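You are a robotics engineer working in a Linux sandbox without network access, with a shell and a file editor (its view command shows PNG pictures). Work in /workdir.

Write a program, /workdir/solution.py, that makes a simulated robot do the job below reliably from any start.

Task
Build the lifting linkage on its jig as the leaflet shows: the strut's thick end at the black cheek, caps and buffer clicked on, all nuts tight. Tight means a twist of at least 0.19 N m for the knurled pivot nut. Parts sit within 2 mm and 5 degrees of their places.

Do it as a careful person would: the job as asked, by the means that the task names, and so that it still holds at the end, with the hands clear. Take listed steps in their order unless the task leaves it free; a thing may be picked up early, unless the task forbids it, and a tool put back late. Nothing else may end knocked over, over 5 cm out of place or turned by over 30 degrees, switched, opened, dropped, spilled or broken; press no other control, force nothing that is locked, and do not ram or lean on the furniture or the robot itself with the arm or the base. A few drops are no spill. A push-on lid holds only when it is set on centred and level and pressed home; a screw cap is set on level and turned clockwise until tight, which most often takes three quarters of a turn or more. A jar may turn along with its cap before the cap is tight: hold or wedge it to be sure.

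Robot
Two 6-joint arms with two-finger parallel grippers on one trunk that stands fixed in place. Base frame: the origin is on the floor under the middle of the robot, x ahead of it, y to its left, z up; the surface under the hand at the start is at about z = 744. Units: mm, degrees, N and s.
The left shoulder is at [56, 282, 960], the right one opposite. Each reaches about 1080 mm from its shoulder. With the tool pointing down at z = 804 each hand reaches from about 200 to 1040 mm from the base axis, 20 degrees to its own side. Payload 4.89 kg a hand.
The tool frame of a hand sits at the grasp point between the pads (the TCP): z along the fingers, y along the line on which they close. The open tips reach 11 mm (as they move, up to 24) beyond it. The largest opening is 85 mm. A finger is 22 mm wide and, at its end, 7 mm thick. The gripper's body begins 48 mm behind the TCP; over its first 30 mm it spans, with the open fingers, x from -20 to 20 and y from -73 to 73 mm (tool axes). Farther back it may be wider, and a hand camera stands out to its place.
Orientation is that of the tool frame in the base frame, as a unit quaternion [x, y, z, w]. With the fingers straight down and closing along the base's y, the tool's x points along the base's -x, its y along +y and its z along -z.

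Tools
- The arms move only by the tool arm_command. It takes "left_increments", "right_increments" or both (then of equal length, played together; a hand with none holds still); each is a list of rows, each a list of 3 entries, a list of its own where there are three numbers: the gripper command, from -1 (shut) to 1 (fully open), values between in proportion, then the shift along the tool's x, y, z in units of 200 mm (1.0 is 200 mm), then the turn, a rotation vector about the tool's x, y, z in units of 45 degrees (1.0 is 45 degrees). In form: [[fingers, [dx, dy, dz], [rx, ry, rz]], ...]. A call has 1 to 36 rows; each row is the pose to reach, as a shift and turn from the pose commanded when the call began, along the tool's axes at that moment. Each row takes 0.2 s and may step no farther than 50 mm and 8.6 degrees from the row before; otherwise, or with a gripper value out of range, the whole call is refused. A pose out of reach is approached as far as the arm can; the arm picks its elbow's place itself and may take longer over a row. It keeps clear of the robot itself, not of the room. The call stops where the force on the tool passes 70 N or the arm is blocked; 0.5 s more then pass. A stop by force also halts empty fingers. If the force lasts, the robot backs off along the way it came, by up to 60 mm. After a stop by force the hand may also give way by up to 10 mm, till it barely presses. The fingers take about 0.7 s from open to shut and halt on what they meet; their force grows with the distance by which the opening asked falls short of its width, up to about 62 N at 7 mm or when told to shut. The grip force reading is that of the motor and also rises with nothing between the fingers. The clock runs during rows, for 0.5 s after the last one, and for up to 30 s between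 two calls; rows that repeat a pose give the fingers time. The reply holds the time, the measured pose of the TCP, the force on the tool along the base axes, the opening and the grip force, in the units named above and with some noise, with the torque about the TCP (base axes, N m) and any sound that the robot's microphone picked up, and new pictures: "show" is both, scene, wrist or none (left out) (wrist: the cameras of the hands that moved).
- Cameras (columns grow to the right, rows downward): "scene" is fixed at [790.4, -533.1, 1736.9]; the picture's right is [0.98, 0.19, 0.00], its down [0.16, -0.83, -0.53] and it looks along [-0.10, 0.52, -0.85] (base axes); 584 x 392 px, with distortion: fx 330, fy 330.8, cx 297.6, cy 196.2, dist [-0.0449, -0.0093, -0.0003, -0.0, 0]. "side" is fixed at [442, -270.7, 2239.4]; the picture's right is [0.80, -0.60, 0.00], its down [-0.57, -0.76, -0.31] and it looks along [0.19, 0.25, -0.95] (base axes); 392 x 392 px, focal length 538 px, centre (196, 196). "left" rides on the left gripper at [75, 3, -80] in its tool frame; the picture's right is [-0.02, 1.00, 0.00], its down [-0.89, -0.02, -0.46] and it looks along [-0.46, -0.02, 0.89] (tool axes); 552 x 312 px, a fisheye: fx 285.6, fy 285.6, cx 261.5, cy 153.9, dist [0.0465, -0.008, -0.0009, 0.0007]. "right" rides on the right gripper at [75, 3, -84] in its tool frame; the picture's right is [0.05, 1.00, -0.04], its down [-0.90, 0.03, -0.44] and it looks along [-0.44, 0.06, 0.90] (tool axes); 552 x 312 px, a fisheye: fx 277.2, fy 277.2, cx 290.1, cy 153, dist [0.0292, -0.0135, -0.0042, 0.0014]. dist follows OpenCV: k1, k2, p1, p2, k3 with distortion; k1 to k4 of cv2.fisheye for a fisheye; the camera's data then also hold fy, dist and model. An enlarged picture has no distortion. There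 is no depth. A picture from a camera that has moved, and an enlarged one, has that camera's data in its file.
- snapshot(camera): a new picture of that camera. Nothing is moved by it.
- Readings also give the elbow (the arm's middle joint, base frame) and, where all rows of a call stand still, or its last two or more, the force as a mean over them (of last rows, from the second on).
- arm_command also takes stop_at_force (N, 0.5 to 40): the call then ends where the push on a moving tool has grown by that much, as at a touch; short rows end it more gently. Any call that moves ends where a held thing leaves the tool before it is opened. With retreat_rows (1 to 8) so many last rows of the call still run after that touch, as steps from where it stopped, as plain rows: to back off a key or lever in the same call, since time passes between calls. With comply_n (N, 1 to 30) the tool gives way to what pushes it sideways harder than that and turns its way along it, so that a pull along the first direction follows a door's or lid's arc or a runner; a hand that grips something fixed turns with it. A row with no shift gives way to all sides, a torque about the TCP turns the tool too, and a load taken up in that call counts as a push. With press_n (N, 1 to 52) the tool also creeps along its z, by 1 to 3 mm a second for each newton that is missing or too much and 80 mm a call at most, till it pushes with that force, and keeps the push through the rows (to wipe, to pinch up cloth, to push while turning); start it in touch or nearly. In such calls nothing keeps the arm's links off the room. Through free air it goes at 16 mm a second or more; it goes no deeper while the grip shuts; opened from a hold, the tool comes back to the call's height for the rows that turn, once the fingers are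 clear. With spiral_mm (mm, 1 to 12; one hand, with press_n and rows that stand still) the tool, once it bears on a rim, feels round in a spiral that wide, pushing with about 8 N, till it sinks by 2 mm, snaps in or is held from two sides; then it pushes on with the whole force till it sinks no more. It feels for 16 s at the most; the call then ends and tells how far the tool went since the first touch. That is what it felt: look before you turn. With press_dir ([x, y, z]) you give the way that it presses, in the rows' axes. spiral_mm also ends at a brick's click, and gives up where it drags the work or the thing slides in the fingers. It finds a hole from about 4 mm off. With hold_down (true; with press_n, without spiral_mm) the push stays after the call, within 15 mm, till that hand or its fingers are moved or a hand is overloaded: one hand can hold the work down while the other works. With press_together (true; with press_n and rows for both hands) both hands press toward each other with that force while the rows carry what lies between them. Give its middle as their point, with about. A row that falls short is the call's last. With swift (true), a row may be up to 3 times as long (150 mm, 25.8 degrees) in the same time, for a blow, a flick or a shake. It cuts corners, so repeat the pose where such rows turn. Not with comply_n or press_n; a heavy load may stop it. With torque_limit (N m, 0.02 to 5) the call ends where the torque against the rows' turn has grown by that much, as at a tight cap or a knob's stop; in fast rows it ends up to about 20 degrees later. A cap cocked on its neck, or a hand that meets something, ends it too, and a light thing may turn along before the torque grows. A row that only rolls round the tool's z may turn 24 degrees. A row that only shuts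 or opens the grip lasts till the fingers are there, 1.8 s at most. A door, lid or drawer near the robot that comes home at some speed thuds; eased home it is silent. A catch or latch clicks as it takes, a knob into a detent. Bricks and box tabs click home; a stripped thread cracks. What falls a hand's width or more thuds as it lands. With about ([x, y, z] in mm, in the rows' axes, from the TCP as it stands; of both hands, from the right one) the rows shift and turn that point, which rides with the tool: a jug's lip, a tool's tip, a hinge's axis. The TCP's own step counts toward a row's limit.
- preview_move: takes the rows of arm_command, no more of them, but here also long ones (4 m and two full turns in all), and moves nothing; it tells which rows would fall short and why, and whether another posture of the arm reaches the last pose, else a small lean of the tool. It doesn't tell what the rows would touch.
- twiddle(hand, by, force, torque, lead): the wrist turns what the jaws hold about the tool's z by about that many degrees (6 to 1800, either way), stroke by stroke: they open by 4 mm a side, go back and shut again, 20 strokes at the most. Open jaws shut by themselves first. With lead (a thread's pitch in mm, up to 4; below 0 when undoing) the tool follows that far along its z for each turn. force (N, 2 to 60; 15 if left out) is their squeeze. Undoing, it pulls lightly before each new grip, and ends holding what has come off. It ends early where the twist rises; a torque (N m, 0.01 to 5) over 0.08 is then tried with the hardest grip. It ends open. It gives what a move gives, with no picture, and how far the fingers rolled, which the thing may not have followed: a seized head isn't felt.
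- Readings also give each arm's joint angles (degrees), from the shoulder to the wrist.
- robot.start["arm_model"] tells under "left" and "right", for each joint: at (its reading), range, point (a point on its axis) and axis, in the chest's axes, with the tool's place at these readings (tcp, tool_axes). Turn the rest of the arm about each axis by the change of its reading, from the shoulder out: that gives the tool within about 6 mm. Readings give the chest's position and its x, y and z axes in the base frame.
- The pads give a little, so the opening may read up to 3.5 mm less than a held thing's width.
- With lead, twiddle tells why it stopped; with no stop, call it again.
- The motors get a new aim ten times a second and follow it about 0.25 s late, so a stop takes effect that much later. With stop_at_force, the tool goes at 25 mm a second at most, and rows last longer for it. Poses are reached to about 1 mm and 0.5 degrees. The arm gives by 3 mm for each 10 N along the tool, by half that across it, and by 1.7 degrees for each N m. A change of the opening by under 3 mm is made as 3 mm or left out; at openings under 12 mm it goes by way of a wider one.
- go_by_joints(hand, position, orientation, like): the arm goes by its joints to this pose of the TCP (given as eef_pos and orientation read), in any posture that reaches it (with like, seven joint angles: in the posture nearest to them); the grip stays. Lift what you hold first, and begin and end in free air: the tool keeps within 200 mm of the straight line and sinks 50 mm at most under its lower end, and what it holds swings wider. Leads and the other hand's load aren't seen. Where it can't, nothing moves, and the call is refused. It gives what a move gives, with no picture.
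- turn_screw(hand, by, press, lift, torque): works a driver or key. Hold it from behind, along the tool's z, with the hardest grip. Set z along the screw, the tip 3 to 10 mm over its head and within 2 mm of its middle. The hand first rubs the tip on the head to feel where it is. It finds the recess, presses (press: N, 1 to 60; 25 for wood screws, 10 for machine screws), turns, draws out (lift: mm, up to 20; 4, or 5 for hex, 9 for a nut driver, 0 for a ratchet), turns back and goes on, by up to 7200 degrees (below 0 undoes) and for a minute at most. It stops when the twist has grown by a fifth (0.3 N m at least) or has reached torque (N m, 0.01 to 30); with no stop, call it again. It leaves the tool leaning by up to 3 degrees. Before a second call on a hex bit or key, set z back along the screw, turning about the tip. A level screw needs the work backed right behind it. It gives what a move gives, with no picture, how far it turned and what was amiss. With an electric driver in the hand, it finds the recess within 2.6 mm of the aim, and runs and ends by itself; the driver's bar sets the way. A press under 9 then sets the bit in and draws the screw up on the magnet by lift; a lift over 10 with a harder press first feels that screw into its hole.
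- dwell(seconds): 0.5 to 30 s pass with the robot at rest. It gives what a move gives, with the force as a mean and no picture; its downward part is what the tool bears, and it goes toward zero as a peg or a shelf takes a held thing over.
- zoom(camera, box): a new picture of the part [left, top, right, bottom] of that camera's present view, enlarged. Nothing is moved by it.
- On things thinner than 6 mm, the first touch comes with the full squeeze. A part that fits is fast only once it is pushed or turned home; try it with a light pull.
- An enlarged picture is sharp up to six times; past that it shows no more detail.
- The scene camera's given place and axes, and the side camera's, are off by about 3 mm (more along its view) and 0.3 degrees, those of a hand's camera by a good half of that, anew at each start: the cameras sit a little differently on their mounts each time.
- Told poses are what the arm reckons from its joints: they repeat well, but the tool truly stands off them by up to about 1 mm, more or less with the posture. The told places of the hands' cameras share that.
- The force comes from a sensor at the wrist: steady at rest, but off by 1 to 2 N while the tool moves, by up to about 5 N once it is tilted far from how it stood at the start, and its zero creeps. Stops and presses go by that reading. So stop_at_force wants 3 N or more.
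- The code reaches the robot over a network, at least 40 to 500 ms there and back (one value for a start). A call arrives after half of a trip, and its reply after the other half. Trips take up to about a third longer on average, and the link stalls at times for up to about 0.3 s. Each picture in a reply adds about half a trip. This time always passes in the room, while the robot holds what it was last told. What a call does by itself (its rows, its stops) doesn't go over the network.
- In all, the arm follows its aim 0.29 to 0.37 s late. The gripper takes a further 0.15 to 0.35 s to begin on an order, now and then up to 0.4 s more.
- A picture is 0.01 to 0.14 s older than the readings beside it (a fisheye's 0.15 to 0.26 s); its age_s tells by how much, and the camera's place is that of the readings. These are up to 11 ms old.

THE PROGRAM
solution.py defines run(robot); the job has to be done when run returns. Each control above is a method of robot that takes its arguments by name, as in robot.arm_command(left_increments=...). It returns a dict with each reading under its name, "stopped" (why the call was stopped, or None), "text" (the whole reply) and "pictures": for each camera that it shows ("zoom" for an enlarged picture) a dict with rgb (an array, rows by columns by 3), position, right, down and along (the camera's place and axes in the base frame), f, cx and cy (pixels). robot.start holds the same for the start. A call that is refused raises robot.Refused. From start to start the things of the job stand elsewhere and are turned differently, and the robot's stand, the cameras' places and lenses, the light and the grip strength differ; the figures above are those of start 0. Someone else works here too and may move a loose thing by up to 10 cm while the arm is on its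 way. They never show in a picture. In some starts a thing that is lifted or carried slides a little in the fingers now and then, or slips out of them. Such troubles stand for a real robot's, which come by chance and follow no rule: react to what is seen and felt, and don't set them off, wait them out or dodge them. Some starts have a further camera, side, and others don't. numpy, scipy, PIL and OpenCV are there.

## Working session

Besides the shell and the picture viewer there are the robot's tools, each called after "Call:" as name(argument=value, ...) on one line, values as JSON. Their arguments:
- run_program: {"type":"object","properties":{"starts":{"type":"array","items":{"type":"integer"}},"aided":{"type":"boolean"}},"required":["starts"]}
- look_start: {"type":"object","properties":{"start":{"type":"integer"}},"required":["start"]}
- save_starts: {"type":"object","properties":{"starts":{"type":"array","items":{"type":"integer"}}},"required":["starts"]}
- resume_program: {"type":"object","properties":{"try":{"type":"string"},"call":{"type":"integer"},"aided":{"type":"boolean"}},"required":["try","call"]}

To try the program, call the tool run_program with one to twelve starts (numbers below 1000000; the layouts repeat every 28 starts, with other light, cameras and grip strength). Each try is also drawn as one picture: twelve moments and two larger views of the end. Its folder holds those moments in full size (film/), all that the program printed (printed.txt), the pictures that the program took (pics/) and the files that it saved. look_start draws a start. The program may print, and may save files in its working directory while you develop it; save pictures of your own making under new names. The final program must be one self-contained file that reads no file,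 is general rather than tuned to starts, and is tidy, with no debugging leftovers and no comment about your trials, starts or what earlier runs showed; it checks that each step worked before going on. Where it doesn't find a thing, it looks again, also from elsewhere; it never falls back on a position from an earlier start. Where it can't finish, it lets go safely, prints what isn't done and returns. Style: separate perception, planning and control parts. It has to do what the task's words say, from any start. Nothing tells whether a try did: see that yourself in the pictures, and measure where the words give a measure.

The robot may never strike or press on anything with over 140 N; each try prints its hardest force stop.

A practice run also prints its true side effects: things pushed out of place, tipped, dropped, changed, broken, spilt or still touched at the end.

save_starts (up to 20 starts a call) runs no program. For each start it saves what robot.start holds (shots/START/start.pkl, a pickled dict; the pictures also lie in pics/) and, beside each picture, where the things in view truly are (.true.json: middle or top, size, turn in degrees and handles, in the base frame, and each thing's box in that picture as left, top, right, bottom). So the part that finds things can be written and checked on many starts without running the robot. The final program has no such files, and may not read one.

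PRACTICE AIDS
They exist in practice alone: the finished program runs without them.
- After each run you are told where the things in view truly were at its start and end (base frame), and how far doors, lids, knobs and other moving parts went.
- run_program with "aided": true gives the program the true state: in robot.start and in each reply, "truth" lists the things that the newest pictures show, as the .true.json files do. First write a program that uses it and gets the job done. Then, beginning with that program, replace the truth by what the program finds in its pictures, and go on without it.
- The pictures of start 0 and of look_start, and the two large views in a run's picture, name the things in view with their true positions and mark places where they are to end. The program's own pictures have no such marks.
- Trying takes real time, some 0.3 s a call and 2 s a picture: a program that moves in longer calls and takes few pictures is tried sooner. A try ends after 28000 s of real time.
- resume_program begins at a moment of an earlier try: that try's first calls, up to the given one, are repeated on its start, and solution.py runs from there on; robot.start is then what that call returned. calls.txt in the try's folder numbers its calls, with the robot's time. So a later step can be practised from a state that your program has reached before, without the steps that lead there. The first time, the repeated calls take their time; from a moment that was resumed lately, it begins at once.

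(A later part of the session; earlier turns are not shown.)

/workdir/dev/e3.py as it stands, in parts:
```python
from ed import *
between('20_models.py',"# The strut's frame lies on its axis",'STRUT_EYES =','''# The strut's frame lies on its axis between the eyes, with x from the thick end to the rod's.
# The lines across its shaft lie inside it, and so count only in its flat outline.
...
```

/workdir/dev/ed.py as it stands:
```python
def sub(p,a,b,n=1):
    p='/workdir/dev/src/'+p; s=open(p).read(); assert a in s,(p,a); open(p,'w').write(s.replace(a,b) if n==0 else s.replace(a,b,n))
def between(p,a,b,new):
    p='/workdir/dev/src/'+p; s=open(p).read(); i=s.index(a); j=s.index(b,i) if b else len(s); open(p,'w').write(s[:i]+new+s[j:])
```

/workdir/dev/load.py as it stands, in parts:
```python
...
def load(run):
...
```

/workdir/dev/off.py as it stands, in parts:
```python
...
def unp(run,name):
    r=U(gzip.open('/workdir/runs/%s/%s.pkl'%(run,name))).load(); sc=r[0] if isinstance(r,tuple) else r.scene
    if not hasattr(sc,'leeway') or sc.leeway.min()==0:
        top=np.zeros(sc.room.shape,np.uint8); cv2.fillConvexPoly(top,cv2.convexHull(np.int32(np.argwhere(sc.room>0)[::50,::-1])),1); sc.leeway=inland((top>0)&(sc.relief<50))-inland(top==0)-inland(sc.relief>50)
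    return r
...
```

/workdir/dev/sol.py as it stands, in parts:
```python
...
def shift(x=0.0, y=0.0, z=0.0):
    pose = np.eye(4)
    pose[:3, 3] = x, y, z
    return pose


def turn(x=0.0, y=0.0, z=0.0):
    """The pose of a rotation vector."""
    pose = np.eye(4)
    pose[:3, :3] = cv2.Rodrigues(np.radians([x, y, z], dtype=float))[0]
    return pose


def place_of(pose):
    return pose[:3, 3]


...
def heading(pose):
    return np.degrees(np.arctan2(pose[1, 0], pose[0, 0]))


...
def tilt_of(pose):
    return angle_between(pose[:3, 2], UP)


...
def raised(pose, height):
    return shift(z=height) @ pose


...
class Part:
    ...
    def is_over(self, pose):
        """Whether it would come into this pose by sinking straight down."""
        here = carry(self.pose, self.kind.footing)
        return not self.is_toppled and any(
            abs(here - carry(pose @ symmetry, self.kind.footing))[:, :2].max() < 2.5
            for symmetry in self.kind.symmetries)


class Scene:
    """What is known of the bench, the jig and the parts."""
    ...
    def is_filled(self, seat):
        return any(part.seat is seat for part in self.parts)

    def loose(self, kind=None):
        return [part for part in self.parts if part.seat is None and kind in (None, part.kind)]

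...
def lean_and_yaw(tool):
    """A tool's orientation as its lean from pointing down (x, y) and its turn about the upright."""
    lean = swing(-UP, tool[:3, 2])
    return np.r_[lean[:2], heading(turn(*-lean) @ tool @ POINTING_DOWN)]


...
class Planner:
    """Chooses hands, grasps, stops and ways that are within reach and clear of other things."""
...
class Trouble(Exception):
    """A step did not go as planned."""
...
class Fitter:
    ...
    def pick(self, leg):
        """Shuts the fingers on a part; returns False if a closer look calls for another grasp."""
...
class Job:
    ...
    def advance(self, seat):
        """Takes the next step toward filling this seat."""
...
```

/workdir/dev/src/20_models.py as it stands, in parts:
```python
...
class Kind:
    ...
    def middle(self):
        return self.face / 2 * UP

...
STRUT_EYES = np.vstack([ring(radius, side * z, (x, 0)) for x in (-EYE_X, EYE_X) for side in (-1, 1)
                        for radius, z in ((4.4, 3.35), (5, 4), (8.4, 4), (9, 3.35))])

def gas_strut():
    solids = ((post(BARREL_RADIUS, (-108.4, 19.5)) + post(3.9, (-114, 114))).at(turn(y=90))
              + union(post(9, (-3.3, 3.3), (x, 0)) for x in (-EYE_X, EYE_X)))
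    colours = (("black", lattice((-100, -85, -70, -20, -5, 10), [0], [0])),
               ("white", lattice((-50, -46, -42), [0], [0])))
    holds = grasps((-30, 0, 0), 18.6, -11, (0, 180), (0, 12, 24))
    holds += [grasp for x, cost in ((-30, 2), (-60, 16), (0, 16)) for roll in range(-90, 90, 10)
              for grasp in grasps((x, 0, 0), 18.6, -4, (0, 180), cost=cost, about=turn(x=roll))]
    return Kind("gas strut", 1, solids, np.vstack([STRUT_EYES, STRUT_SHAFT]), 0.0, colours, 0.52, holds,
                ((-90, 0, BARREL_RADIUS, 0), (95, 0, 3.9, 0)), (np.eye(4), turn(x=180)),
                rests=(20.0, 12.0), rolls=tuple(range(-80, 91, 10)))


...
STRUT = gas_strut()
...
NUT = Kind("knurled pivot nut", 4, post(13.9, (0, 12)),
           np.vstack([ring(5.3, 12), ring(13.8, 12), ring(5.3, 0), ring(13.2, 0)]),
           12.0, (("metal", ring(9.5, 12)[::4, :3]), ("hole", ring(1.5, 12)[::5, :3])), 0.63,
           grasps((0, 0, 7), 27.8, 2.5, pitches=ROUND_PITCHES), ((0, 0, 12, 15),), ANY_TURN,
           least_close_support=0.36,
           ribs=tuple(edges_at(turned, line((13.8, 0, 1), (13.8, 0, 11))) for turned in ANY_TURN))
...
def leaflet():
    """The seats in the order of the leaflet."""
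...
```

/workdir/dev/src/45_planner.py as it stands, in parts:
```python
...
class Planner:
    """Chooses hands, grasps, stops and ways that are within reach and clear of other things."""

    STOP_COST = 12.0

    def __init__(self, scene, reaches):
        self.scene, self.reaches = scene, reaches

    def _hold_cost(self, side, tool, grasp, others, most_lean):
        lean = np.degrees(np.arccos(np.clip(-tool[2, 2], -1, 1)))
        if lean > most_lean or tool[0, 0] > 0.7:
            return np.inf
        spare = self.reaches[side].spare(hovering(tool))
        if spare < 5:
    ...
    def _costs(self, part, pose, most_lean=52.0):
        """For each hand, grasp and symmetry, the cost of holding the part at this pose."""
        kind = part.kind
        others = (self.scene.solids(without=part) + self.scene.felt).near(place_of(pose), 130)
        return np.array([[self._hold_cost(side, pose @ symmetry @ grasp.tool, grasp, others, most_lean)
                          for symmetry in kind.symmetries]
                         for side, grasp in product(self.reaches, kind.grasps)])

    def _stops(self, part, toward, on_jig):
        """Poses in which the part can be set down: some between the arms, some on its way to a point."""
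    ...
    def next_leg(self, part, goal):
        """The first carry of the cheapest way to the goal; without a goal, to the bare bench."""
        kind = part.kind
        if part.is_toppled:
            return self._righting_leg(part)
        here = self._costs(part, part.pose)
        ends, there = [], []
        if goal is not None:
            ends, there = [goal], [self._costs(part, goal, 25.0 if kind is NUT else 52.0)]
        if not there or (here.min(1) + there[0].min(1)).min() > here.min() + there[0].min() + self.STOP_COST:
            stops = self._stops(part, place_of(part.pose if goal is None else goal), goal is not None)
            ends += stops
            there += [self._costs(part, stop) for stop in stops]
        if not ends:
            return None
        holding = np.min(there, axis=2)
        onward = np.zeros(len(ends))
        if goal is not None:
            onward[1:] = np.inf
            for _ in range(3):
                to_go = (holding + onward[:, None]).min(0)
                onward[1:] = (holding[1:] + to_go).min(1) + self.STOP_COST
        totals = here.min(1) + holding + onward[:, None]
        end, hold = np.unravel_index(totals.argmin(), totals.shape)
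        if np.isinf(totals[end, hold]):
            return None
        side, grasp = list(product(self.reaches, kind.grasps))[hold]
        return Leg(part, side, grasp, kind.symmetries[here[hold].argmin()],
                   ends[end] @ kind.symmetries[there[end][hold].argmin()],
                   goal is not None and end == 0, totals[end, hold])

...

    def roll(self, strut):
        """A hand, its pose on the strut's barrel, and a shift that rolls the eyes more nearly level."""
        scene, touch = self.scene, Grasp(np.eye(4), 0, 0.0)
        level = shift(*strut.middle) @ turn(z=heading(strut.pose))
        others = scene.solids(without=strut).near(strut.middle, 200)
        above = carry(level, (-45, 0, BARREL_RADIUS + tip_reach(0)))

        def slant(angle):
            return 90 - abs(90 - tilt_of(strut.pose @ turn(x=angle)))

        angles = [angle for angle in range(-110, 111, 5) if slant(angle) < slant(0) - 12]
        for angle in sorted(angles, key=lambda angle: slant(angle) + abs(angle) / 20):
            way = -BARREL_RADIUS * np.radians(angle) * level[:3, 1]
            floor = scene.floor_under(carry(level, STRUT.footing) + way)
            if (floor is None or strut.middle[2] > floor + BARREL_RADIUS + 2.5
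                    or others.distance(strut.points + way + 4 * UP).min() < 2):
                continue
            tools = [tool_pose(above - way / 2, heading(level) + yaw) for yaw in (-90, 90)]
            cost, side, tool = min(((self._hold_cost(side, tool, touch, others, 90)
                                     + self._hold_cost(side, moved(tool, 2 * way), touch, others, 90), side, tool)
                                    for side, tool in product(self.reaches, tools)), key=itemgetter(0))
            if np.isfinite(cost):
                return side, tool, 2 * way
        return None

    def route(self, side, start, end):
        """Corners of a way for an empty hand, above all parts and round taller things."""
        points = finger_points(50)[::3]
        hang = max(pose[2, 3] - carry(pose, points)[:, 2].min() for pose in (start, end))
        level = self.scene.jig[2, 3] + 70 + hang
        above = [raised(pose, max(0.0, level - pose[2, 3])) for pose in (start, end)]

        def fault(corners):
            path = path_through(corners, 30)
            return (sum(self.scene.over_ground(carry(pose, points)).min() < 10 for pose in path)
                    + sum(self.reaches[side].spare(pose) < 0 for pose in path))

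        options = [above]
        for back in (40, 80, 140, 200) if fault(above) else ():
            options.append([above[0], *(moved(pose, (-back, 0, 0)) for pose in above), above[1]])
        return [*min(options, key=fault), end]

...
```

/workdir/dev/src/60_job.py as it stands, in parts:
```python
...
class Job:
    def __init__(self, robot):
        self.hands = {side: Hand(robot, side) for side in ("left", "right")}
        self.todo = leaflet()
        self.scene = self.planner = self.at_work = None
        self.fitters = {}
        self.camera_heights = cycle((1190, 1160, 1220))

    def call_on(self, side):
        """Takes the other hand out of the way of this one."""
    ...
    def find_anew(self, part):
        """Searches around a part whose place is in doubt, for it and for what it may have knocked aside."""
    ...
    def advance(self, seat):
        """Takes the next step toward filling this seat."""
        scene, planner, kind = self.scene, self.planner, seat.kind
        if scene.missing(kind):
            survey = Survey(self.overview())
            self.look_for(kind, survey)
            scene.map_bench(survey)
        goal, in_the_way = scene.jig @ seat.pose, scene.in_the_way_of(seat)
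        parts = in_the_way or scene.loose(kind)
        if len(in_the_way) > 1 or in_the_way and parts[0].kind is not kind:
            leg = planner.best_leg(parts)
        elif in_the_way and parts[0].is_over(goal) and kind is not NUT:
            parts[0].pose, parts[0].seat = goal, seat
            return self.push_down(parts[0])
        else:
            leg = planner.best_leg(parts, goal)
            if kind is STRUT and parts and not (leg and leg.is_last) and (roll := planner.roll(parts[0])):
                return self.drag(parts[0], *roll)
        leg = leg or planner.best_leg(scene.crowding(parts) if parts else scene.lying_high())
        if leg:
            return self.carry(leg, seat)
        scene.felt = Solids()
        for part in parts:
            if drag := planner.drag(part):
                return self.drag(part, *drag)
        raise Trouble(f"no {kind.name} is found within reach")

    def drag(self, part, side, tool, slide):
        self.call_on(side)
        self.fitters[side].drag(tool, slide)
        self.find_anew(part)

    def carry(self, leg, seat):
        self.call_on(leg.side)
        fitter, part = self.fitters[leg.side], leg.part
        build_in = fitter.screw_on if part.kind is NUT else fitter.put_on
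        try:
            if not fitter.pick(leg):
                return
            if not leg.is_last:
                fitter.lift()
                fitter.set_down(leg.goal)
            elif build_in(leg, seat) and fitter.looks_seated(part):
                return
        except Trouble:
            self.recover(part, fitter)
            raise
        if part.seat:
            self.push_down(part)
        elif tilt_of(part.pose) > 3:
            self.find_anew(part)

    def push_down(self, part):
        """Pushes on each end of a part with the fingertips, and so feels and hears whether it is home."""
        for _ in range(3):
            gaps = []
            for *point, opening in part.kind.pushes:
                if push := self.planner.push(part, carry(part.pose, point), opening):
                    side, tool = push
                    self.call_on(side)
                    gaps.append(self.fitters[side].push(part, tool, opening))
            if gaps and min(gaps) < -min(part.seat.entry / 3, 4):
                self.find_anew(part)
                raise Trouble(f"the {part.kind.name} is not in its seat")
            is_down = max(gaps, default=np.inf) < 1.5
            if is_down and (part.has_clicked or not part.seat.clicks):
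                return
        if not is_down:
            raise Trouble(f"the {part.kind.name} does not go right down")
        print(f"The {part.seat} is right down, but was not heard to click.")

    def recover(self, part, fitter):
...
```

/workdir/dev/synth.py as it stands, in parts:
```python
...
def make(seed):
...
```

```bash
cd /workdir && cat dev/synth.py; cat tools/sum.py; ls runs/048_start21 runs/048_start77
```

```text
from off import *
L=json.load(open('layouts.json')); keys=sorted(L,key=int)
JIGS={k:unp(L[k],'state00').scene.jig for k in keys}
def make(seed):
    rng=np.random.default_rng(seed); a,b=rng.choice(keys,2,replace=False)
    job=unp(L[a],'state00'); sc=job.scene
    jig=JIGS[b].copy(); jig[2,3]=sc.jig[2,3]; jig=moved(jig,(*rng.normal(size=2)*10,0)); T=jig@inv(sc.jig)
    M=(shift(*-sc.corner)@T@shift(*sc.corner))[:2][:,[0,1,3]]
    for n,bv in (('room',0),('leeway',-100),('relief',0)): setattr(sc,n,cv2.warpAffine(getattr(sc,n),M,sc.room.shape[::-1],flags=cv2.INTER_NEAREST,borderValue=bv))
    sc.jig=jig
    for p in sc.parts: p.pose=T@p.pose
    s=sc.loose(STRUT)[0]
    if s.pose[2,3]<sc.bench+18.5 or a in ('8','10'): s.pose=s.pose@turn(x=rng.uniform(0,180))
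    job.todo=leaflet(); job.notes=[]; job.rng=rng
    return job,a,b
def s_carry(s,leg,seat):
    p=leg.part; a=p.pose@leg.taken_as@leg.grasp.tool; e=leg.goal@leg.grasp.tool
    la,le=norm(lean_and_yaw(a)[:2]),norm(lean_and_yaw(e)[:2])
    p.pose=leg.goal
    if not leg.is_last and (p.kind is STRUT or p.kind is not seat.kind) or la>33 or le>25: s.notes.append('%s%s(%.0f,%.0f)'%(p.kind.name.replace(' ','_'),'' if leg.is_last else '>stop',la,le))
    if leg.is_last:
        if p.kind is NUT:
            f,l=s.planner.stroke(leg.side,p,leg.goal,leg.grasp)
            if f-l<80: s.notes.append('STROKE %d lean %d'%(f-l,le))
            if f-l<=25: p.pose=raised(p.pose,8); return
        p.seat=seat; p.pose=s.scene.jig@seat.pose
    elif p.kind is STRUT and le>8: p.pose=p.pose@turn(x=s.rng.uniform(-60,60))
    s.legs+=1
def s_drag(s,p,side,tool,slide):
    if p.kind is STRUT:
        y=turn(z=heading(p.pose))[:3,1]; ang=-np.degrees(slide@y/2/9.3); p.pose=moved(p.pose,slide/2)@turn(x=ang+s.rng.normal()*8); s.notes.append('roll%d'%ang)
    else: p.pose=moved(p.pose,slide); s.notes.append('DRAG '+p.kind.name)
Job.carry=s_carry; Job.drag=s_drag; Scene.missing=lambda s,k:0
if __name__=='__main__':
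  for seed in range(int(sys.argv[1]),int(sys.argv[2])):
    job,a,b=make(seed); job.legs=0; t=time.process_time(); res='ok'
    for seat in job.todo:
        if not job.scene.loose(seat.kind): continue
        try:
            for k in range(10):
                job.advance(seat)
                if job.scene.is_filled(seat): break
            else: raise Trouble('loop')
        except Trouble as e:
            res='FAIL'; job.notes.append('!!%s: %s'%(seat,e)); p=job.scene.loose(seat.kind)[0]; p.seat=seat; p.pose=job.scene.jig@seat.pose
    print(seed,res,a,b,place_of(job.scene.jig).round()[:2],'legs',job.legs,'%.0fs'%(time.process_time()-t),' '.join(job.notes),flush=True)
import sys,re,glob
for run in sys.argv[1:]:
  for d in sorted(glob.glob('/workdir/runs/'+run+('' if 'start' in run else '_*')),key=lambda d:int(d.split('start')[1])):
    out=[]; cur=-1; still=None
    for l in open(d+'/log.txt'):
        l=re.sub(r' stops so far: \d+, the hardest at \d+ N','',l.rstrip())
        if l.startswith('SEAT'): cur=int(l.split()[1])
        elif l.startswith('TROUBLE') and 'no way to its' not in l: out.append('%d:'%cur+('DROP' if 'purpose' in l else 'SLIP' if 'left the tool' in l else 'moved' if 'not where' in l else 'nofind' if 'is found' in l else 'T'+l[17:90]))
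        elif 'INSPECT' in l: out.append('%d:I%s %s'%(cur,lastF,l[l.index('sup')+4:].replace(' True','')))
        elif 'KNOCKED' in l: out.append(l.strip())
        elif ' identify ' in l: lastF=l.split()[0]
        elif l.startswith('GIVEUP'): out.append('%d:GIVEUP'%cur)
        elif l.startswith('END'): out.append(l)
        elif l.startswith(' LEG'):
            c=float(re.search(r'cost ([\d.]+)',l)[1])
            if ' stop ' in l: out.append('%d:stop(%s,%.0f)'%(cur,l.split()[2],c))
            elif c>12: out.append('%d:cost%.0f'%(cur,c))
        elif 'pushed' in l and max([abs(float(x)) for x in re.findall(r'-?[0-9.]+',l)]+[0])>1.2: out.append('%d:'%cur+re.sub(' +',' ',l.strip()))
        elif 'nutplan' in l and ('False' in l or 'None' in l): out.append(l.strip())
        elif re.search('thud|crack|slid |overload|70 N|blocked|slip',l): out.append('%d:%s %s'%(cur,l.split()[0],re.sub(r'.* o [-\d.]+ [-\d.]+ ','',l)[:110]))
        elif 'check_hold' in l and l.startswith('   F'):
            s=float(l.split()[3])
            if still is None: still=s
            else:
                if s>still+0.08: out.append('%d:slid %s %.2f>%.2f %s'%(cur,l.split()[0],s,still,re.sub(' +',' ',l[l.index('['):])))
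                still=None
        elif re.match(r'\S*(Error|Exception)',l): out.append(l[:150])
    print(d.split('/')[-1],'; '.join(o for i,o in enumerate(out) if not(i and o==out[i-1])).replace(' tilt ',' t').replace(' n ',' n').replace(' z ',' z'))
runs/048_start21:
calls.txt
film
film.png
fits.pkl
log.txt
pics
pics.pkl
printed.txt
scene056.pkl
scene154.pkl
scene206.pkl
scene252.pkl
scene290.pkl
scene340.pkl
scene361.pkl
scene411.pkl
scene444.pkl
scene462.pkl
scene480.pkl
scene497.pkl
scene514.pkl
scene531.pkl
scene548.pkl
scene565.pkl
scene580.pkl
scene597.pkl
scene614.pkl
scene631.pkl
scene637.pkl
scene656.pkl
scene673.pkl
solution.py
state00.pkl
state01.pkl
state02.pkl

runs/048_start77:
calls.txt
film
film.png
fits.pkl
log.txt
pics
pics.pkl
printed.txt
solution.py
state00.pkl
state01.pkl
```

```bash
cd /workdir && sed -n 73,135p runs/048_start77/log.txt | cut -c1-200; grep -h "LEG.*pinned.*w 12" runs/0[34]*/log.txt | awk '{print}' | grep last | sed 's/.*->//' | awk '{$1="";print}' | sed 's/.*\] \[/[/' | sort | uniq -c | sort -rn | head -30
```

```text
 LEG left pinned head cheek last cost 28.3 w 12 [970. 129. 739.] [-30.  -4. -82.] -> [ 799.6 -255.1  749. ] [ -6. -29. -11.]
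  #83 arm l rows 21  t 188.6 r3 p [964.8, 177.7, 845.1] F [-1.8, -0.2, -1.2] M [-0.08, -0.21, 0.1] o 18.7 0.4 
   F13 locate sup 0.75 n 379 [-0.03 -0.7  -0.34] [-0.18  0.11 -0.22]
   F14 locate sup 0.75 n 377 [ 0.   -0.01 -0.01] [-0.  0. -0.]
  #85 arm l rows 5  t 190.6 r1 p [963.3, 176.6, 805.0] F [-1.7, -0.3, -1.1] M [-0.04, -0.19, 0.1] o 18.7 0.0 
   F15 locate sup 0.68 n 660 [ 0.08 -0.01 -0.  ] [ 0.01 -0.04 -0.02]
   F16 locate sup 0.64 n 280 [ 0.15 -0.07 -0.02] [-0.  0.  0.]
  #87 arm l rows 6 {'stop_at_force': 6.0} t 192.9 r1 p [964.7, 175.8, 783.0] F [-1.4, -0.2, -1.2] M [-0.07, -0.15, 0.08] o 18.7 0.1 
  #88 arm l rows 2  t 194.7 r1 p [964.7, 175.9, 783.0] F [-0.9, 0.3, -1.2] M [-0.12, -0.09, 0.06] o 12.1 96.7 
   F17 check_hold sup 0.57 n 216 [0.07 0.37 0.  ] [-0.26 -0.08  0.1 ]
   F18 check_hold sup 0.55 n 216 [0.17 0.21 0.01] [-0.59  1.85  0.04]
  #90 arm l rows 5  t 196.8 r2 p [965.1, 175.9, 807.8] F [-1.7, 0.0, -3.8] M [-0.01, -0.18, 0.1] o 12.1 96.4 
   F19 check_hold sup 0.57 n 220 [0.01 0.03 0.  ] [-0.01  0.09 -0.14]
   F20 check_hold sup 0.58 n 220 [ 0.82 -0.31 -1.28] [-0.41  3.63 -0.47]
  #92 arm l rows 34  t 204.7 r6 p [752.5, -245.8, 816.5] F [-0.1, -0.5, -2.9] M [0.06, 0.08, 0.01] o 12.1 96.5 
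   F21 check_hold sup 0.33 n 222 [-0.61 -0.03  0.  ] [-0.48  0.07  0.05]
   F22 check_hold sup 0.55 n 222 [ 0.27 -0.35 -0.27] [-0.46  8.23 -0.18]
   F23 locate_jig sup 0.92 n 125 [ 0.34 -0.15  0.  ] [-0.    0.   -0.03]
  #95 arm l rows 4  t 206.9 r1 p [752.2, -245.5, 801.9] F [-0.2, -0.4, -2.9] M [0.05, 0.09, 0.01] o 12.1 96.7 
  #96 arm l rows 3  t 208.2 r1 p [751.4, -244.5, 801.2] F [-0.2, -0.8, -2.3] M [0.1, 0.14, 0.03] o 12.1 96.8 
  #97 arm l rows 3  t 209.6 r1 p [751.5, -245.8, 801.5] F [-0.2, -0.8, -2.6] M [0.1, 0.11, 0.05] o 12.1 96.6 
   gap 10.10
  #98 arm l rows 3 {'stop_at_force': 8.0} t 211.0 r1 p [752.1, -245.9, 793.2] F [-0.7, -0.1, 3.9] M [0.16, 0.08, 0.07] o 12.1 96.5 
   gap 1.88
   gap 1.88
  #99 arm l rows 6 {'press_n': 15.0, 'press_dir': [0.62, 0.0, 0.78]} t 212.9 r2 p [752.0, -245.9, 793.2] F [-1.9, 1.7, 11.7] M [0.18, 0.18, 0.02] o 12.1 97.2 
  #100 arm l rows 4 {'press_n': 2.0, 'press_dir': [0.63, 0.0, 0.78]} t 214.5 r1 p [752.1, -245.8, 793.2] F [-1.1, -0.3, 0.9] M [0.1, 0.04, 0.17] o 12.1 96.8 
   gap 1.97
   gap 1.97
  #101 arm l rows 2  t 216.0 r1 p [752.2, -245.8, 792.5] F [0.2, -0.5, 0.1] M [0.04, 0.05, 0.01] o 18.7 0.0 
  #102 arm l rows 5  t 217.8 r1 p [752.3, -245.9, 827.8] F [-0.3, -0.5, -0.3] M [0.05, -0.03, 0.03] o 18.7 0.0 
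   F24 locate_jig sup 0.92 n 89 [ 0.14 -0.22  0.  ] [-0.    0.   -0.02]
   F25 looks_seated sup 0.34 n 373 [-0.   -0.11  2.12] [-0.05 -0.19 -0.  ]
  #105 arm l rows 24  t 224.0 r3 p [420.5, 560.2, 1090.1] F [-0.4, 0.7, -0.3] M [-0.1, -0.04, -0.01] o 18.7 0.1 
  #106 arm r rows 17  t 229.0 r3 p [757.8, -249.2, 847.8] F [-1.0, 0.5, 0.0] M [-0.08, -0.14, 0.0] o 0.0 76.9 
  #107 arm r rows 5 {'stop_at_force': 6.0} t 230.8 r1 p [757.7, -248.2, 830.7] F [-1.2, -0.2, 3.7] M [-0.01, -0.07, 0.0] o 0.0 86.6 
  #108 arm r rows 6 {'press_n': 15.0, 'press_dir': [0.0, 0.0, 1.0]} t 232.7 r2 p [757.7, -248.2, 830.7] F [-5.1, -0.7, 15.0] M [0.01, -0.02, 0.02] o 0.0 87.0 
  #109 arm r rows 4 {'press_n': 2.0, 'press_dir': [0.0, 0.0, 1.0]} t 234.2 r2 p [757.8, -248.2, 830.7] F [-0.8, -0.4, 3.1] M [0.04, -0.1, 0.0] o 0.0 87.0 
  #110 arm r rows 5  t 236.0 r1 p [758.5, -248.2, 875.8] F [-1.6, 0.1, 0.3] M [-0.02, -0.24, 0.0] o 0.0 76.8 
  #111 arm r rows 7  t 238.2 r1 p [840.3, -263.7, 847.5] F [-1.0, 0.0, 1.0] M [-0.02, -0.14, 0.0] o 0.0 76.8 
  #112 arm r rows 5 {'stop_at_force': 6.0} t 240.1 r1 p [840.3, -263.5, 835.7] F [-1.2, 0.2, 1.5] M [-0.02, -0.1, 0.03] o 0.0 76.4 stopped in row 5 (right hand): the force on the tool changed by as mu
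  #113 arm r rows 8 {'press_n': 15.0, 'press_dir': [0.0, -0.0, 1.0]} t 242.5 r2 p [840.5, -263.6, 835.6] F [-4.5, -2.6, 14.1] M [-0.14, -0.08, 0.04] o 0.0 77.0 
  #114 arm r rows 4 {'press_n': 2.0, 'press_dir': [0.0, -0.0, 1.0]} t 244.0 r2 p [840.6, -263.0, 835.7] F [-0.7, 0.8, 1.4] M [-0.08, -0.13, 0.0] o 0.0 77.1 
  #115 arm r rows 5  t 245.8 r1 p [840.1, -263.5, 880.5] F [-0.4, 0.0, 0.3] M [0.0, -0.06, 0.0] o 0.0 76.5 
  #116 arm r rows 7  t 248.0 r1 p [758.0, -247.7, 848.9] F [-0.4, 0.5, 0.3] M [-0.06, -0.04, 0.0] o 0.0 76.8 
  #117 arm r rows 5 {'stop_at_force': 6.0} t 249.8 r1 p [758.0, -247.5, 830.8] F [-1.3, 0.5, 4.8] M [-0.08, 0.02, 0.04] o 0.0 76.4 
  #118 arm r rows 6 {'press_n': 15.0, 'press_dir': [0.0, 0.0, 1.0]} t 251.8 r2 p [757.8, -247.4, 830.8] F [-3.3, -0.1, 12.4] M [-0.05, -0.01, 0.01] o 0.0 76.6 
  #119 arm r rows 4 {'press_n': 2.0, 'press_dir': [0.01, 0.01, 1.0]} t 253.3 r2 p [757.6, -247.4, 830.8] F [-0.5, 0.3, 2.8] M [-0.05, 0.02, 0.02] o 0.0 76.8 
  #120 arm r rows 5  t 255.1 r1 p [758.3, -248.3, 875.5] F [-0.3, 0.8, 0.0] M [-0.11, -0.05, -0.02] o 0.0 76.2 
  #121 arm r rows 7  t 257.3 r1 p [840.2, -263.8, 848.7] F [-0.7, 0.3, 1.0] M [-0.06, -0.11, 0.0] o 0.0 76.0 
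  #122 arm r rows 5 {'stop_at_force': 6.0} t 259.1 r2 p [840.9, -263.5, 835.6] F [-0.7, 0.9, 2.0] M [-0.08, -0.09, 0.02] o 0.0 76.6 stopped in row 5 (right hand): the force on the tool changed by as m
  #123 arm r rows 8 {'press_n': 15.0, 'press_dir': [-0.0, -0.01, 1.0]} t 261.5 r2 p [841.0, -263.5, 835.5] F [-4.7, -1.2, 14.4] M [0.06, -0.05, 0.04] o 0.0 86.6 
  #124 arm r rows 4 {'press_n': 2.0, 'press_dir': [-0.0, -0.0, 1.0]} t 263.1 r2 p [841.1, -263.6, 835.6] F [-0.8, -0.5, 1.2] M [0.07, -0.13, 0.01] o 0.0 76.8 
  #125 arm r rows 5  t 264.8 r1 p [840.7, -263.5, 880.3] F [0.0, 0.1, 0.2] M [-0.03, 0.01, -0.01] o 0.0 77.0 
  #126 arm r rows 7  t 267.1 r1 p [757.3, -247.7, 848.5] F [-0.4, 0.1, 1.0] M [-0.03, -0.04, 0.01] o 0.0 76.9 
  #127 arm r rows 5 {'stop_at_force': 6.0} t 269.2 r2 p [758.6, -248.0, 830.8] F [-0.4, 0.1, 1.0] M [-0.02, -0.04, 0.0] o 0.0 86.4 stopped in row 5 (right hand): the force on the tool changed by as mu
  #128 arm r rows 6 {'press_n': 15.0, 'press_dir': [-0.0, 0.0, 1.0]} t 271.1 r2 p [758.5, -248.0, 830.7] F [-4.1, -0.4, 12.7] M [-0.03, -0.07, 0.0] o 0.0 86.8 
  #129 arm r rows 4 {'press_n': 2.0, 'press_dir': [0.0, 0.0, 1.0]} t 272.7 r2 p [758.5, -248.0, 830.8] F [-0.3, 0.4, 0.7] M [-0.05, -0.05, 0.01] o 0.0 86.6 
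  #130 arm r rows 5  t 274.4 r1 p [758.0, -248.1, 875.2] F [0.4, 0.2, 0.6] M [-0.03, 0.04, 0.0] o 0.0 76.3 
  #131 arm r rows 7  t 276.6 r1 p [841.2, -263.3, 849.1] F [-0.3, 0.0, 1.3] M [-0.03, -0.03, 0.01] o 0.0 76.4 
  #132 arm r rows 6 {'stop_at_force': 6.0} t 278.7 r1 p [840.6, -263.2, 835.5] F [-0.7, 1.0, 1.3] M [-0.17, -0.11, 0.02] o 0.0 76.3 stopped in row 6 (right hand): the force on the tool changed by as m
  #133 arm r rows 8 {'press_n': 15.0, 'press_dir': [-0.0, 0.0, 1.0]} t 281.0 r2 p [840.7, -263.2, 835.4] F [-4.2, 0.4, 14.7] M [-0.21, 0.01, 0.02] o 0.0 86.8 
  #134 arm r rows 4 {'press_n': 2.0, 'press_dir': [0.01, 0.01, 1.0]} t 282.6 r1 p [840.6, -263.2, 835.5] F [-0.3, 0.7, 1.1] M [-0.15, 0.0, 0.02] o 0.0 77.4 
      2 [15. -4. 76.]
      2 [-0. -0. 78.]
      2 [ 29. 6. 101.]
      2 [ 0. -0. 87.]
      1 [12. -8. 56.]
      1 [-15. 1. 88.]
      1 [-15. 1. 87.]
      1 [-0. 0. 87.]
      1 [-0. 0. 78.]
      1 [-0. -0. 93.]
      1 [-0. -0. 9.]
      1 [-0. -0. 35.]
      1 [-0. -0. -3.]
      1 [-0. -0. -2.]
      1 [ 15. 3. 100.]
      1 [ 0. 0. 93.]
      1 [ 0. -0. 35.]
      1 [ 0. -0. -80.]
      1 [ 0. -0. -58.]
      1 [ 0. -0. -101.]
      1 [ -6. -29. -11.]
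      1 [ -5. -30. -10.]
      1 [ -5. -29. -11.]
      1 [ -0. 0. -59.]
      1 [ -0. 0. -57.]
      1 [ -0. -0. -92.]
      1 [ -0. -0. -59.]
      1 [ -0. -0. -57.]
      1 [ -0. -0. -102.]
      1 [ -0. -0. -10.]
```

```bash
cd /workdir/dev && cp -r src src_v048b && cat > e1.py <<'EOF'
from ed import *
between('45_planner.py','    def roll(self, strut):','    def route(self, side','')
between('45_planner.py','        ends, there = [], []\n','        totals = here.min(1)','''        ends, there, onward = [], [], []
        if goal is not None:
            ends = [goal, *(self.scene.jig @ bridge for bridge in STRUT_BRIDGES if kind is STRUT)]
            there = [self._costs(part, end, 25.0 if kind is NUT else 52.0) for end in ends]
            there[0] *= self.SEAT_WEIGHT
            onward = [0.0] + [self.STOP_COST] * (len(ends) - 1)
        if not there or (here.min(1) + there[0].min(1)).min() > here.min() + there[0].min() + self.STOP_COST:
            stops = self._stops(part, place_of(part.pose if goal is None else goal), goal is not None)
            ends += stops
            there += [self._costs(part, stop) for stop in stops]
            onward += [0.0 if goal is None else np.inf] * len(stops)
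        if not ends:
            return None
        holding, onward = np.min(there, axis=2), np.array(onward)
        for _ in range(3):
            to_go = (holding + onward[:, None]).min(0)
            onward = np.minimum(onward, (holding + to_go).min(1) + self.STOP_COST)
''')
sub('45_planner.py','''    STOP_COST = 12.0
''','''    STOP_COST = 12.0
    SEAT_WEIGHT = 1.5               # an awkward hold does more harm at the seat than elsewhere
''')
sub('20_models.py','''

def gas_strut():''','''
# Poses in the jig's frame, across both cheeks, from which a rolled strut drops flat on to its eyes.
STRUT_BRIDGES = [raised(pose, 8 - carry(pose, STRUT_EYES[:, :3])[:, 2].min())
                 for pose in (turn(z=-9) @ turn(x=roll) for roll in range(-55, 56, 10))]


def gas_strut():''')
sub('60_job.py','''            if kind is STRUT and parts and not (leg and leg.is_last) and (roll := planner.roll(parts[0])):
                return self.drag(parts[0], *roll)
''','')
sub('60_job.py','''            if drag := planner.drag(part):
                return self.drag(part, *drag)
        raise Trouble(f"no {kind.name} is found within reach")

    def drag(self, part, side, tool, slide):
        self.call_on(side)
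        self.fitters[side].drag(tool, slide)
        self.find_anew(part)
''','''            if drag := planner.drag(part):
                side, tool, slide = drag
                self.call_on(side)
                self.fitters[side].drag(tool, slide)
                return self.find_anew(part)
        raise Trouble(f"no {kind.name} is found within reach")
''')
sub('60_job.py','self.scene = self.planner = self.at_work = None\n','''self.scene = self.planner = self.at_work = None
        self.jammed = None              # the seat into which pushing did not bring its part
''')
sub('60_job.py','parts[0].is_over(goal) and kind is not NUT:','parts[0].is_over(goal) and kind is not NUT and seat is not self.jammed:')
sub('60_job.py','''        if not is_down:
            raise Trouble''','''        if not is_down:
            self.jammed = part.seat
            self.find_anew(part)
            raise Trouble''')
sub('60_job.py','''            if not fitter.pick(leg):
                return
''','''            if not fitter.pick(leg):
                return
            self.jammed = None
''')
EOF
python3 e1.py && python3 build.py dbg short && sed -n '/def next_leg/,/def best_leg/p' src/45_planner.py && cat off.py && cat layouts.json
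```

```text
    def next_leg(self, part, goal):
        """The first carry of the cheapest way to the goal; without a goal, to the bare bench."""
        kind = part.kind
        if part.is_toppled:
            return self._righting_leg(part)
        here = self._costs(part, part.pose)
        ends, there, onward = [], [], []
        if goal is not None:
            ends = [goal, *(self.scene.jig @ bridge for bridge in STRUT_BRIDGES if kind is STRUT)]
            there = [self._costs(part, end, 25.0 if kind is NUT else 52.0) for end in ends]
            there[0] *= self.SEAT_WEIGHT
            onward = [0.0] + [self.STOP_COST] * (len(ends) - 1)
        if not there or (here.min(1) + there[0].min(1)).min() > here.min() + there[0].min() + self.STOP_COST:
            stops = self._stops(part, place_of(part.pose if goal is None else goal), goal is not None)
            ends += stops
            there += [self._costs(part, stop) for stop in stops]
            onward += [0.0 if goal is None else np.inf] * len(stops)
        if not ends:
            return None
        holding, onward = np.min(there, axis=2), np.array(onward)
        for _ in range(3):
            to_go = (holding + onward[:, None]).min(0)
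            onward = np.minimum(onward, (holding + to_go).min(1) + self.STOP_COST)
        totals = here.min(1) + holding + onward[:, None]
        end, hold = np.unravel_index(totals.argmin(), totals.shape)
        if np.isinf(totals[end, hold]):
            return None
        side, grasp = list(product(self.reaches, kind.grasps))[hold]
        return Leg(part, side, grasp, kind.symmetries[here[hold].argmin()],
                   ends[end] @ kind.symmetries[there[end][hold].argmin()],
                   goal is not None and end == 0, totals[end, hold])

    def best_leg(self, parts, goal=None):
from load import *
import sol, gzip
cv2.setNumThreads(1)
sol.log=print
class U(pickle.Unpickler):
    def persistent_load(s,i): return None if i[0]=='robot' else getattr(sol,i[1]) if i[0]=='cls' else [k for k in KINDS if k.name==i[1]][0]
def unp(run,name):
    r=U(gzip.open('/workdir/runs/%s/%s.pkl'%(run,name))).load(); sc=r[0] if isinstance(r,tuple) else r.scene
    if not hasattr(sc,'leeway') or sc.leeway.min()==0:
        top=np.zeros(sc.room.shape,np.uint8); cv2.fillConvexPoly(top,cv2.convexHull(np.int32(np.argwhere(sc.room>0)[::50,::-1])),1); sc.leeway=inland((top>0)&(sc.relief<50))-inland(top==0)-inland(sc.relief>50)
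    return r
import re,os
class Views:
    """views by call number, rebuilt from log + pics + state00"""
    def __init__(s,run):
        s.d='/workdir/runs/'+run; s.job=unp(run,'state00'); arm={}
        for l in open(s.d+'/log.txt'):
            m=re.match(r'  #(\d+) \w+ (\w) .* o ([-\d.]+) ',l)
            if m: arm[int(m[1])]=('left' if m[2]=='l' else 'right',float(m[3]))
        s.info={}; k=0; last=None
        for n in range(1,max(arm)+4):
            if n in arm: last=arm[n]
            else: k+=1; s.info[n]=(k,last)
    def __getitem__(s,n):
        k,(side,o)=s.info[n]; f=sorted(glob.glob(s.d+'/pics/*_zoom.json'),key=lambda f:int(f.split('/')[-1].split('_')[0]))[k-3][:-5]
        pic=json.load(open(f+'.json')); pic['rgb']=cv2.imread(f+'.png')[...,::-1].copy()
        v=View(pic,s.job.hands[side].camera,o); v.n=n; return v
    def of(s,F):
        for l in open(s.d+'/log.txt'):
            if l.startswith('   F%d identify'%F): return [s[n] for n in eval(l[l.index('['):])]
def show(ims,cols=3,scale=1,name='a'): mont([i[...,::-1].copy() for i in ims],'/workdir/view/%s.png'%name,cols,scale)

def survey_of(W,n):
    sc,kind,ns,corner,size,_=unp(W.d.split('/')[-1],'scene%03d'%n); return sc,kind,Survey([W[k] for k in ns],corner,size)
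{"2": "036_start58", "10": "041_start66", "12": "042_start68", "13": "042_start69", "8": "041_start64", "0": "036_start56", "11": "042_start67", "14": "042_start70", "15": "042_start71", "16": "042_start72", "3": "036_start59", "5": "036_start61", "7": "041_start63", "9": "041_start65", "1": "041_start57", "17": "042_start73", "19": "036_start47", "4": "041_start60", "6": "041_start62", "18": "031_start46", "21": "047_start21", "22": "047_start22"}
```

```bash
cd /workdir/dev && cat > t27.py <<'EOF'
from off import *
L=json.load(open('layouts.json')); keys=sorted(L,key=int)
def is_bridge(job,leg): return leg.part.kind is STRUT and not leg.is_last and norm((place_of(leg.goal)-place_of(job.scene.jig))[:2])<0.1 and leg.goal[2,3]>job.scene.jig[2,3]+11.5
def s_carry(s,leg,seat):
    p=leg.part; a=p.pose@leg.taken_as@leg.grasp.tool; e=leg.goal@leg.grasp.tool
    la,le=norm(lean_and_yaw(a)[:2]),norm(lean_and_yaw(e)[:2])
    p.pose=leg.goal
    s.notes.append('%s%s %s w%d(%.0f,%.0f)'%(p.kind.name.replace(' ','_'),'' if leg.is_last else '>BRIDGE' if is_bridge(s,leg) else '>stop',leg.side[0],leg.grasp.width,la,le))
    if leg.is_last: p.seat=seat; p.pose=s.scene.jig@seat.pose
    elif is_bridge(s,leg): p.pose=s.scene.jig@shift(z=12)@turn(z=-9)
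Job.carry=s_carry; Scene.missing=lambda s,k:0
if __name__=='__main__':
 for k in keys[int(sys.argv[1])::2]:
    res=[]
    for w in (1,1.5):
        Planner.SEAT_WEIGHT=w
        job=unp(L[k],'state00'); job.todo=leaflet(); job.notes=[]; job.jammed=None
        for seat in job.todo:
            if not job.scene.loose(seat.kind): continue
            for _ in range(6):
                job.advance(seat)
                if job.scene.is_filled(seat): break
        res.append(job.notes)
    import collections
    a,b=map(collections.Counter,res)
    print(k,'OLD',list((a-b).elements()),'NEW',list((b-a).elements()),'STRUT',[n[9:] for n in res[1] if 'strut' in n],flush=True)
EOF
(python3 t27.py 0 > /tmp/a0 2>&1 &  python3 t27.py 1 > /tmp/a1 2>&1; wait); sort -n /tmp/a0 /tmp/a1 | cut -c1-420
```

```text
0 OLD [] NEW [] STRUT [' l w18(0,0)']
1 OLD [] NEW [] STRUT [' l w18(2,0)']
2 OLD [] NEW [] STRUT [' l w18(1,0)']
3 OLD ['buffer r w19(8,8)'] NEW ['buffer l w19(8,8)'] STRUT [' r w18(0,0)']
4 OLD [] NEW [] STRUT [' r w18(1,0)']
5 OLD [] NEW [] STRUT [' r w18(0,0)']
6 OLD ['pinned_column_cheek l w12(15,15)'] NEW ['pinned_column_cheek>stop l w56(0,0)', 'pinned_column_cheek l w56(8,8)'] STRUT [' r w18(1,0)']
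7 OLD [] NEW [] STRUT [' r w18(1,0)']
8 OLD [] NEW [] STRUT ['>stop r w18(2,0)', ' r w18(0,0)']
9 OLD [] NEW [] STRUT [' r w18(0,0)']
10 OLD [] NEW [] STRUT [' l w18(1,0)']
11 OLD [] NEW [] STRUT [' l w18(0,0)']
12 OLD ['knurled_pivot_nut r w27(8,8)'] NEW ['knurled_pivot_nut r w27(0,0)'] STRUT [' r w18(1,0)']
13 OLD ['knurled_pivot_nut r w27(8,8)'] NEW ['knurled_pivot_nut r w27(0,0)'] STRUT [' r w18(2,0)']
14 OLD ['pinned_column_cheek l w12(30,30)'] NEW ['pinned_column_cheek>stop r w12(15,15)', 'pinned_column_cheek l w56(0,0)'] STRUT [' l w18(0,0)']
15 OLD ['outer_column_cheek l w56(8,8)', 'knurled_pivot_nut l w27(0,0)'] NEW ['outer_column_cheek r w56(8,8)', 'knurled_pivot_nut r w27(0,0)', 'knurled_pivot_nut>stop l w27(0,0)'] STRUT [' r w18(0,0)']
16 OLD ['outer_column_cheek r w56(8,8)'] NEW ['outer_column_cheek r w56(16,16)'] STRUT [' l w18(1,0)']
17 OLD ['pinned_head_cheek r w12(15,15)', 'eye_cap l w15(16,16)'] NEW ['pinned_head_cheek>stop l w56(0,0)', 'pinned_head_cheek r w56(0,0)', 'eye_cap r w15(16,16)'] STRUT [' r w18(1,0)']
18 OLD [] NEW [] STRUT [' r w18(1,0)']
19 OLD ['knurled_pivot_nut r w27(0,0)'] NEW ['knurled_pivot_nut l w27(0,0)'] STRUT [' r w18(0,0)']
21 OLD ['pinned_head_cheek l w12(30,30)'] NEW ['pinned_head_cheek>stop l w12(15,15)', 'pinned_head_cheek r w56(0,0)'] STRUT [' r w18(0,0)']
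22 OLD [] NEW [] STRUT [' r w18(0,0)']
```

```bash
cd /workdir/dev && python3 - <<'EOF'
s=open('synth.py').read()
s=s.replace("job.todo=leaflet(); job.notes=[]","job.todo=leaflet(); job.jammed=None; job.notes=[]")
s=s.replace("def s_carry","def is_bridge(job,leg): return leg.part.kind is STRUT and not leg.is_last and norm((place_of(leg.goal)-place_of(job.scene.jig))[:2])<0.1 and leg.goal[2,3]>job.scene.jig[2,3]+11.5\ndef s_carry")
s=s.replace("'' if leg.is_last else '>stop'","'' if leg.is_last else '>BRIDGE%d'%(90-abs(90-tilt_of(leg.goal))) if is_bridge(s,leg) else '>stop'")
s=s.replace("    elif p.kind is STRUT and le>8:","    elif is_bridge(s,leg): p.pose=s.scene.jig@shift(0,s.rng.uniform(-8,8),12)@turn(z=-9)\n    elif p.kind is STRUT and le>8:")
open('synth.py','w').write(s)
EOF
cat > t28.py <<'EOF'
from synth import *
import synth
job0=None
for seed in range(int(sys.argv[1]),int(sys.argv[2])):
    job,a,b=make(seed); job.legs=0; t=time.process_time(); res='ok'
    s=job.scene.loose(STRUT)[0]; roll=job.rng.choice([82,90,98,job.rng.uniform(0,180)])
    s.pose=shift(*s.middle[:2],job.scene.bench+9.5)@turn(z=heading(s.pose))@turn(x=roll)
    job.scene.relief[job.scene.relief<6]=0
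    for seat in job.todo[:3]:
        if not job.scene.loose(seat.kind): continue
        try:
            for k in range(10):
                job.advance(seat)
                if job.scene.is_filled(seat): break
            else: raise Trouble('loop')
        except Trouble as e:
            res='FAIL'; job.notes.append('!!%s: %s'%(seat,e)); break
    print(seed,res,a,b,place_of(job.scene.jig).round()[:2],'roll %d'%roll,'%.0fs'%(time.process_time()-t),' '.join(n.replace('gas_strut','') for n in job.notes if 'pinned' not in n),flush=True)
EOF
(python3 t28.py 0 20 > /tmp/a0 2>&1 &  python3 t28.py 20 40 > /tmp/a1 2>&1; wait); sort -n /tmp/a0 /tmp/a1 | cut -c1-220
```

```text
0 ok 17 14 [787. 147.] roll 90 14s >BRIDGE54(10,25)
1 ok 9 11 [802.  87.] roll 56 13s >BRIDGE55(6,5)
2 ok 5 17 [ 739. -141.] roll 90 12s >BRIDGE54(10,25)
3 ok 1 17 [ 748. -123.] roll 82 13s >BRIDGE55(12,15)
4 ok 15 21 [ 842. -111.] roll 98 12s >BRIDGE54(12,15)
5 ok 17 14 [778. 150.] roll 69 15s >BRIDGE55(9,5)
6 ok 9 11 [774.  99.] roll 90 13s >BRIDGE54(10,25)
7 ok 19 13 [ 746. -215.] roll 54 14s >BRIDGE55(4,5)
8 ok 7 15 [ 777. -239.] roll 156 1s 
9 ok 8 19 [717. -70.] roll 90 20s >stop(0,0) >BRIDGE54(10,25)
10 ok 22 16 [844. -20.] roll 82 14s >BRIDGE54(18,25)
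11 ok 2 22 [ 715. -188.] roll 90 13s >BRIDGE55(10,25)
12 ok 12 5 [775. -32.] roll 41 15s >BRIDGE44(1,5)
13 ok 18 19 [743. -76.] roll 13 1s 
14 ok 3 18 [ 835. -255.] roll 90 10s >BRIDGE54(10,25)
15 ok 19 15 [ 776. -245.] roll 102 12s >BRIDGE54(7,15)
16 ok 11 12 [728. -77.] roll 90 14s >BRIDGE54(10,25)
17 ok 18 15 [ 785. -248.] roll 82 12s >BRIDGE55(12,15)
18 ok 8 18 [ 858. -237.] roll 98 15s >stop(2,0) >BRIDGE54(10,15)
19 ok 9 12 [722. -94.] roll 55 14s >BRIDGE55(4,5)
20 ok 6 18 [ 865. -223.] roll 90 12s >BRIDGE54(10,25)
21 ok 17 6 [ 825. -110.] roll 98 14s >BRIDGE54(12,15)
22 ok 16 8 [ 767. -156.] roll 82 13s >BRIDGE55(12,15)
23 ok 15 0 [801. 117.] roll 98 14s >BRIDGE54(12,15)
24 ok 8 7 [850. -78.] roll 90 19s >stop(0,0) >BRIDGE55(10,25)
25 ok 10 3 [816. -97.] roll 82 14s >BRIDGE54(12,15)
26 ok 18 10 [807. 222.] roll 82 12s >BRIDGE55(12,15)
27 ok 15 0 [811. 130.] roll 90 13s >BRIDGE54(10,25)
28 ok 18 13 [ 746. -212.] roll 9 1s 
29 ok 19 1 [700.  97.] roll 98 14s >BRIDGE54(12,15)
30 ok 2 5 [757. -42.] roll 90 12s >BRIDGE55(10,25)
31 ok 19 11 [805.  91.] roll 82 14s >BRIDGE55(12,15)
32 ok 18 3 [821. -68.] roll 98 13s >BRIDGE55(12,15)
33 ok 9 18 [ 857. -226.] roll 98 12s >BRIDGE54(12,15)
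34 ok 0 1 [728. 104.] roll 141 1s 
35 ok 2 7 [873. -68.] roll 90 11s >BRIDGE55(10,25)
36 ok 3 8 [ 777. -152.] roll 90 11s >BRIDGE54(10,25)
37 ok 3 15 [ 777. -229.] roll 98 11s >BRIDGE54(12,15)
38 ok 10 5 [775. -38.] roll 82 14s >BRIDGE54(12,15)
39 ok 11 21 [ 827. -126.] roll 98 12s >BRIDGE54(12,15)
```

```bash
cd /workdir/dev && sed -i 's/range(-55, 56, 10)/range(-50, 51, 10)/' src/20_models.py && python3 build.py dbg short && (python3 t28.py 0 12 > /tmp/a0 2>&1 &  python3 t28.py 20 32 > /tmp/a1 2>&1; wait); sort -n /tmp/a0 /tmp/a1 | cut -c1-220
```

```text
0 ok 17 14 [787. 147.] roll 90 15s >BRIDGE49(10,30)
1 ok 9 11 [802.  87.] roll 56 13s >BRIDGE50(6,0)
2 ok 5 17 [ 739. -141.] roll 90 12s >BRIDGE49(10,30)
3 ok 1 17 [ 748. -123.] roll 82 13s >BRIDGE50(12,20)
4 ok 15 21 [ 842. -111.] roll 98 12s >BRIDGE49(12,20)
5 ok 17 14 [778. 150.] roll 69 15s >BRIDGE50(9,10)
6 ok 9 11 [774.  99.] roll 90 13s >BRIDGE49(10,30)
7 ok 19 13 [ 746. -215.] roll 54 14s >BRIDGE50(4,0)
8 ok 7 15 [ 777. -239.] roll 156 1s 
9 ok 8 19 [717. -70.] roll 90 19s >stop(0,0) >BRIDGE49(10,30)
10 ok 22 16 [844. -20.] roll 82 14s >BRIDGE49(18,30)
11 ok 2 22 [ 715. -188.] roll 90 13s >BRIDGE50(10,30)
20 ok 6 18 [ 865. -223.] roll 90 12s >BRIDGE49(10,30)
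21 ok 17 6 [ 825. -110.] roll 98 14s >BRIDGE49(12,20)
22 ok 16 8 [ 767. -156.] roll 82 13s >BRIDGE50(12,20)
23 ok 15 0 [801. 117.] roll 98 14s >BRIDGE49(12,20)
24 ok 8 7 [850. -78.] roll 90 18s >stop(0,0) >BRIDGE50(10,30)
25 ok 10 3 [816. -97.] roll 82 14s >BRIDGE50(18,30)
26 ok 18 10 [807. 222.] roll 82 12s >BRIDGE50(12,20)
27 ok 15 0 [811. 130.] roll 90 13s >BRIDGE49(10,30)
28 ok 18 13 [ 746. -212.] roll 9 1s 
29 ok 19 1 [700.  97.] roll 98 14s >BRIDGE49(12,20)
30 ok 2 5 [757. -42.] roll 90 12s >BRIDGE50(10,30)
31 ok 19 11 [805.  91.] roll 82 14s >BRIDGE50(12,20)
```

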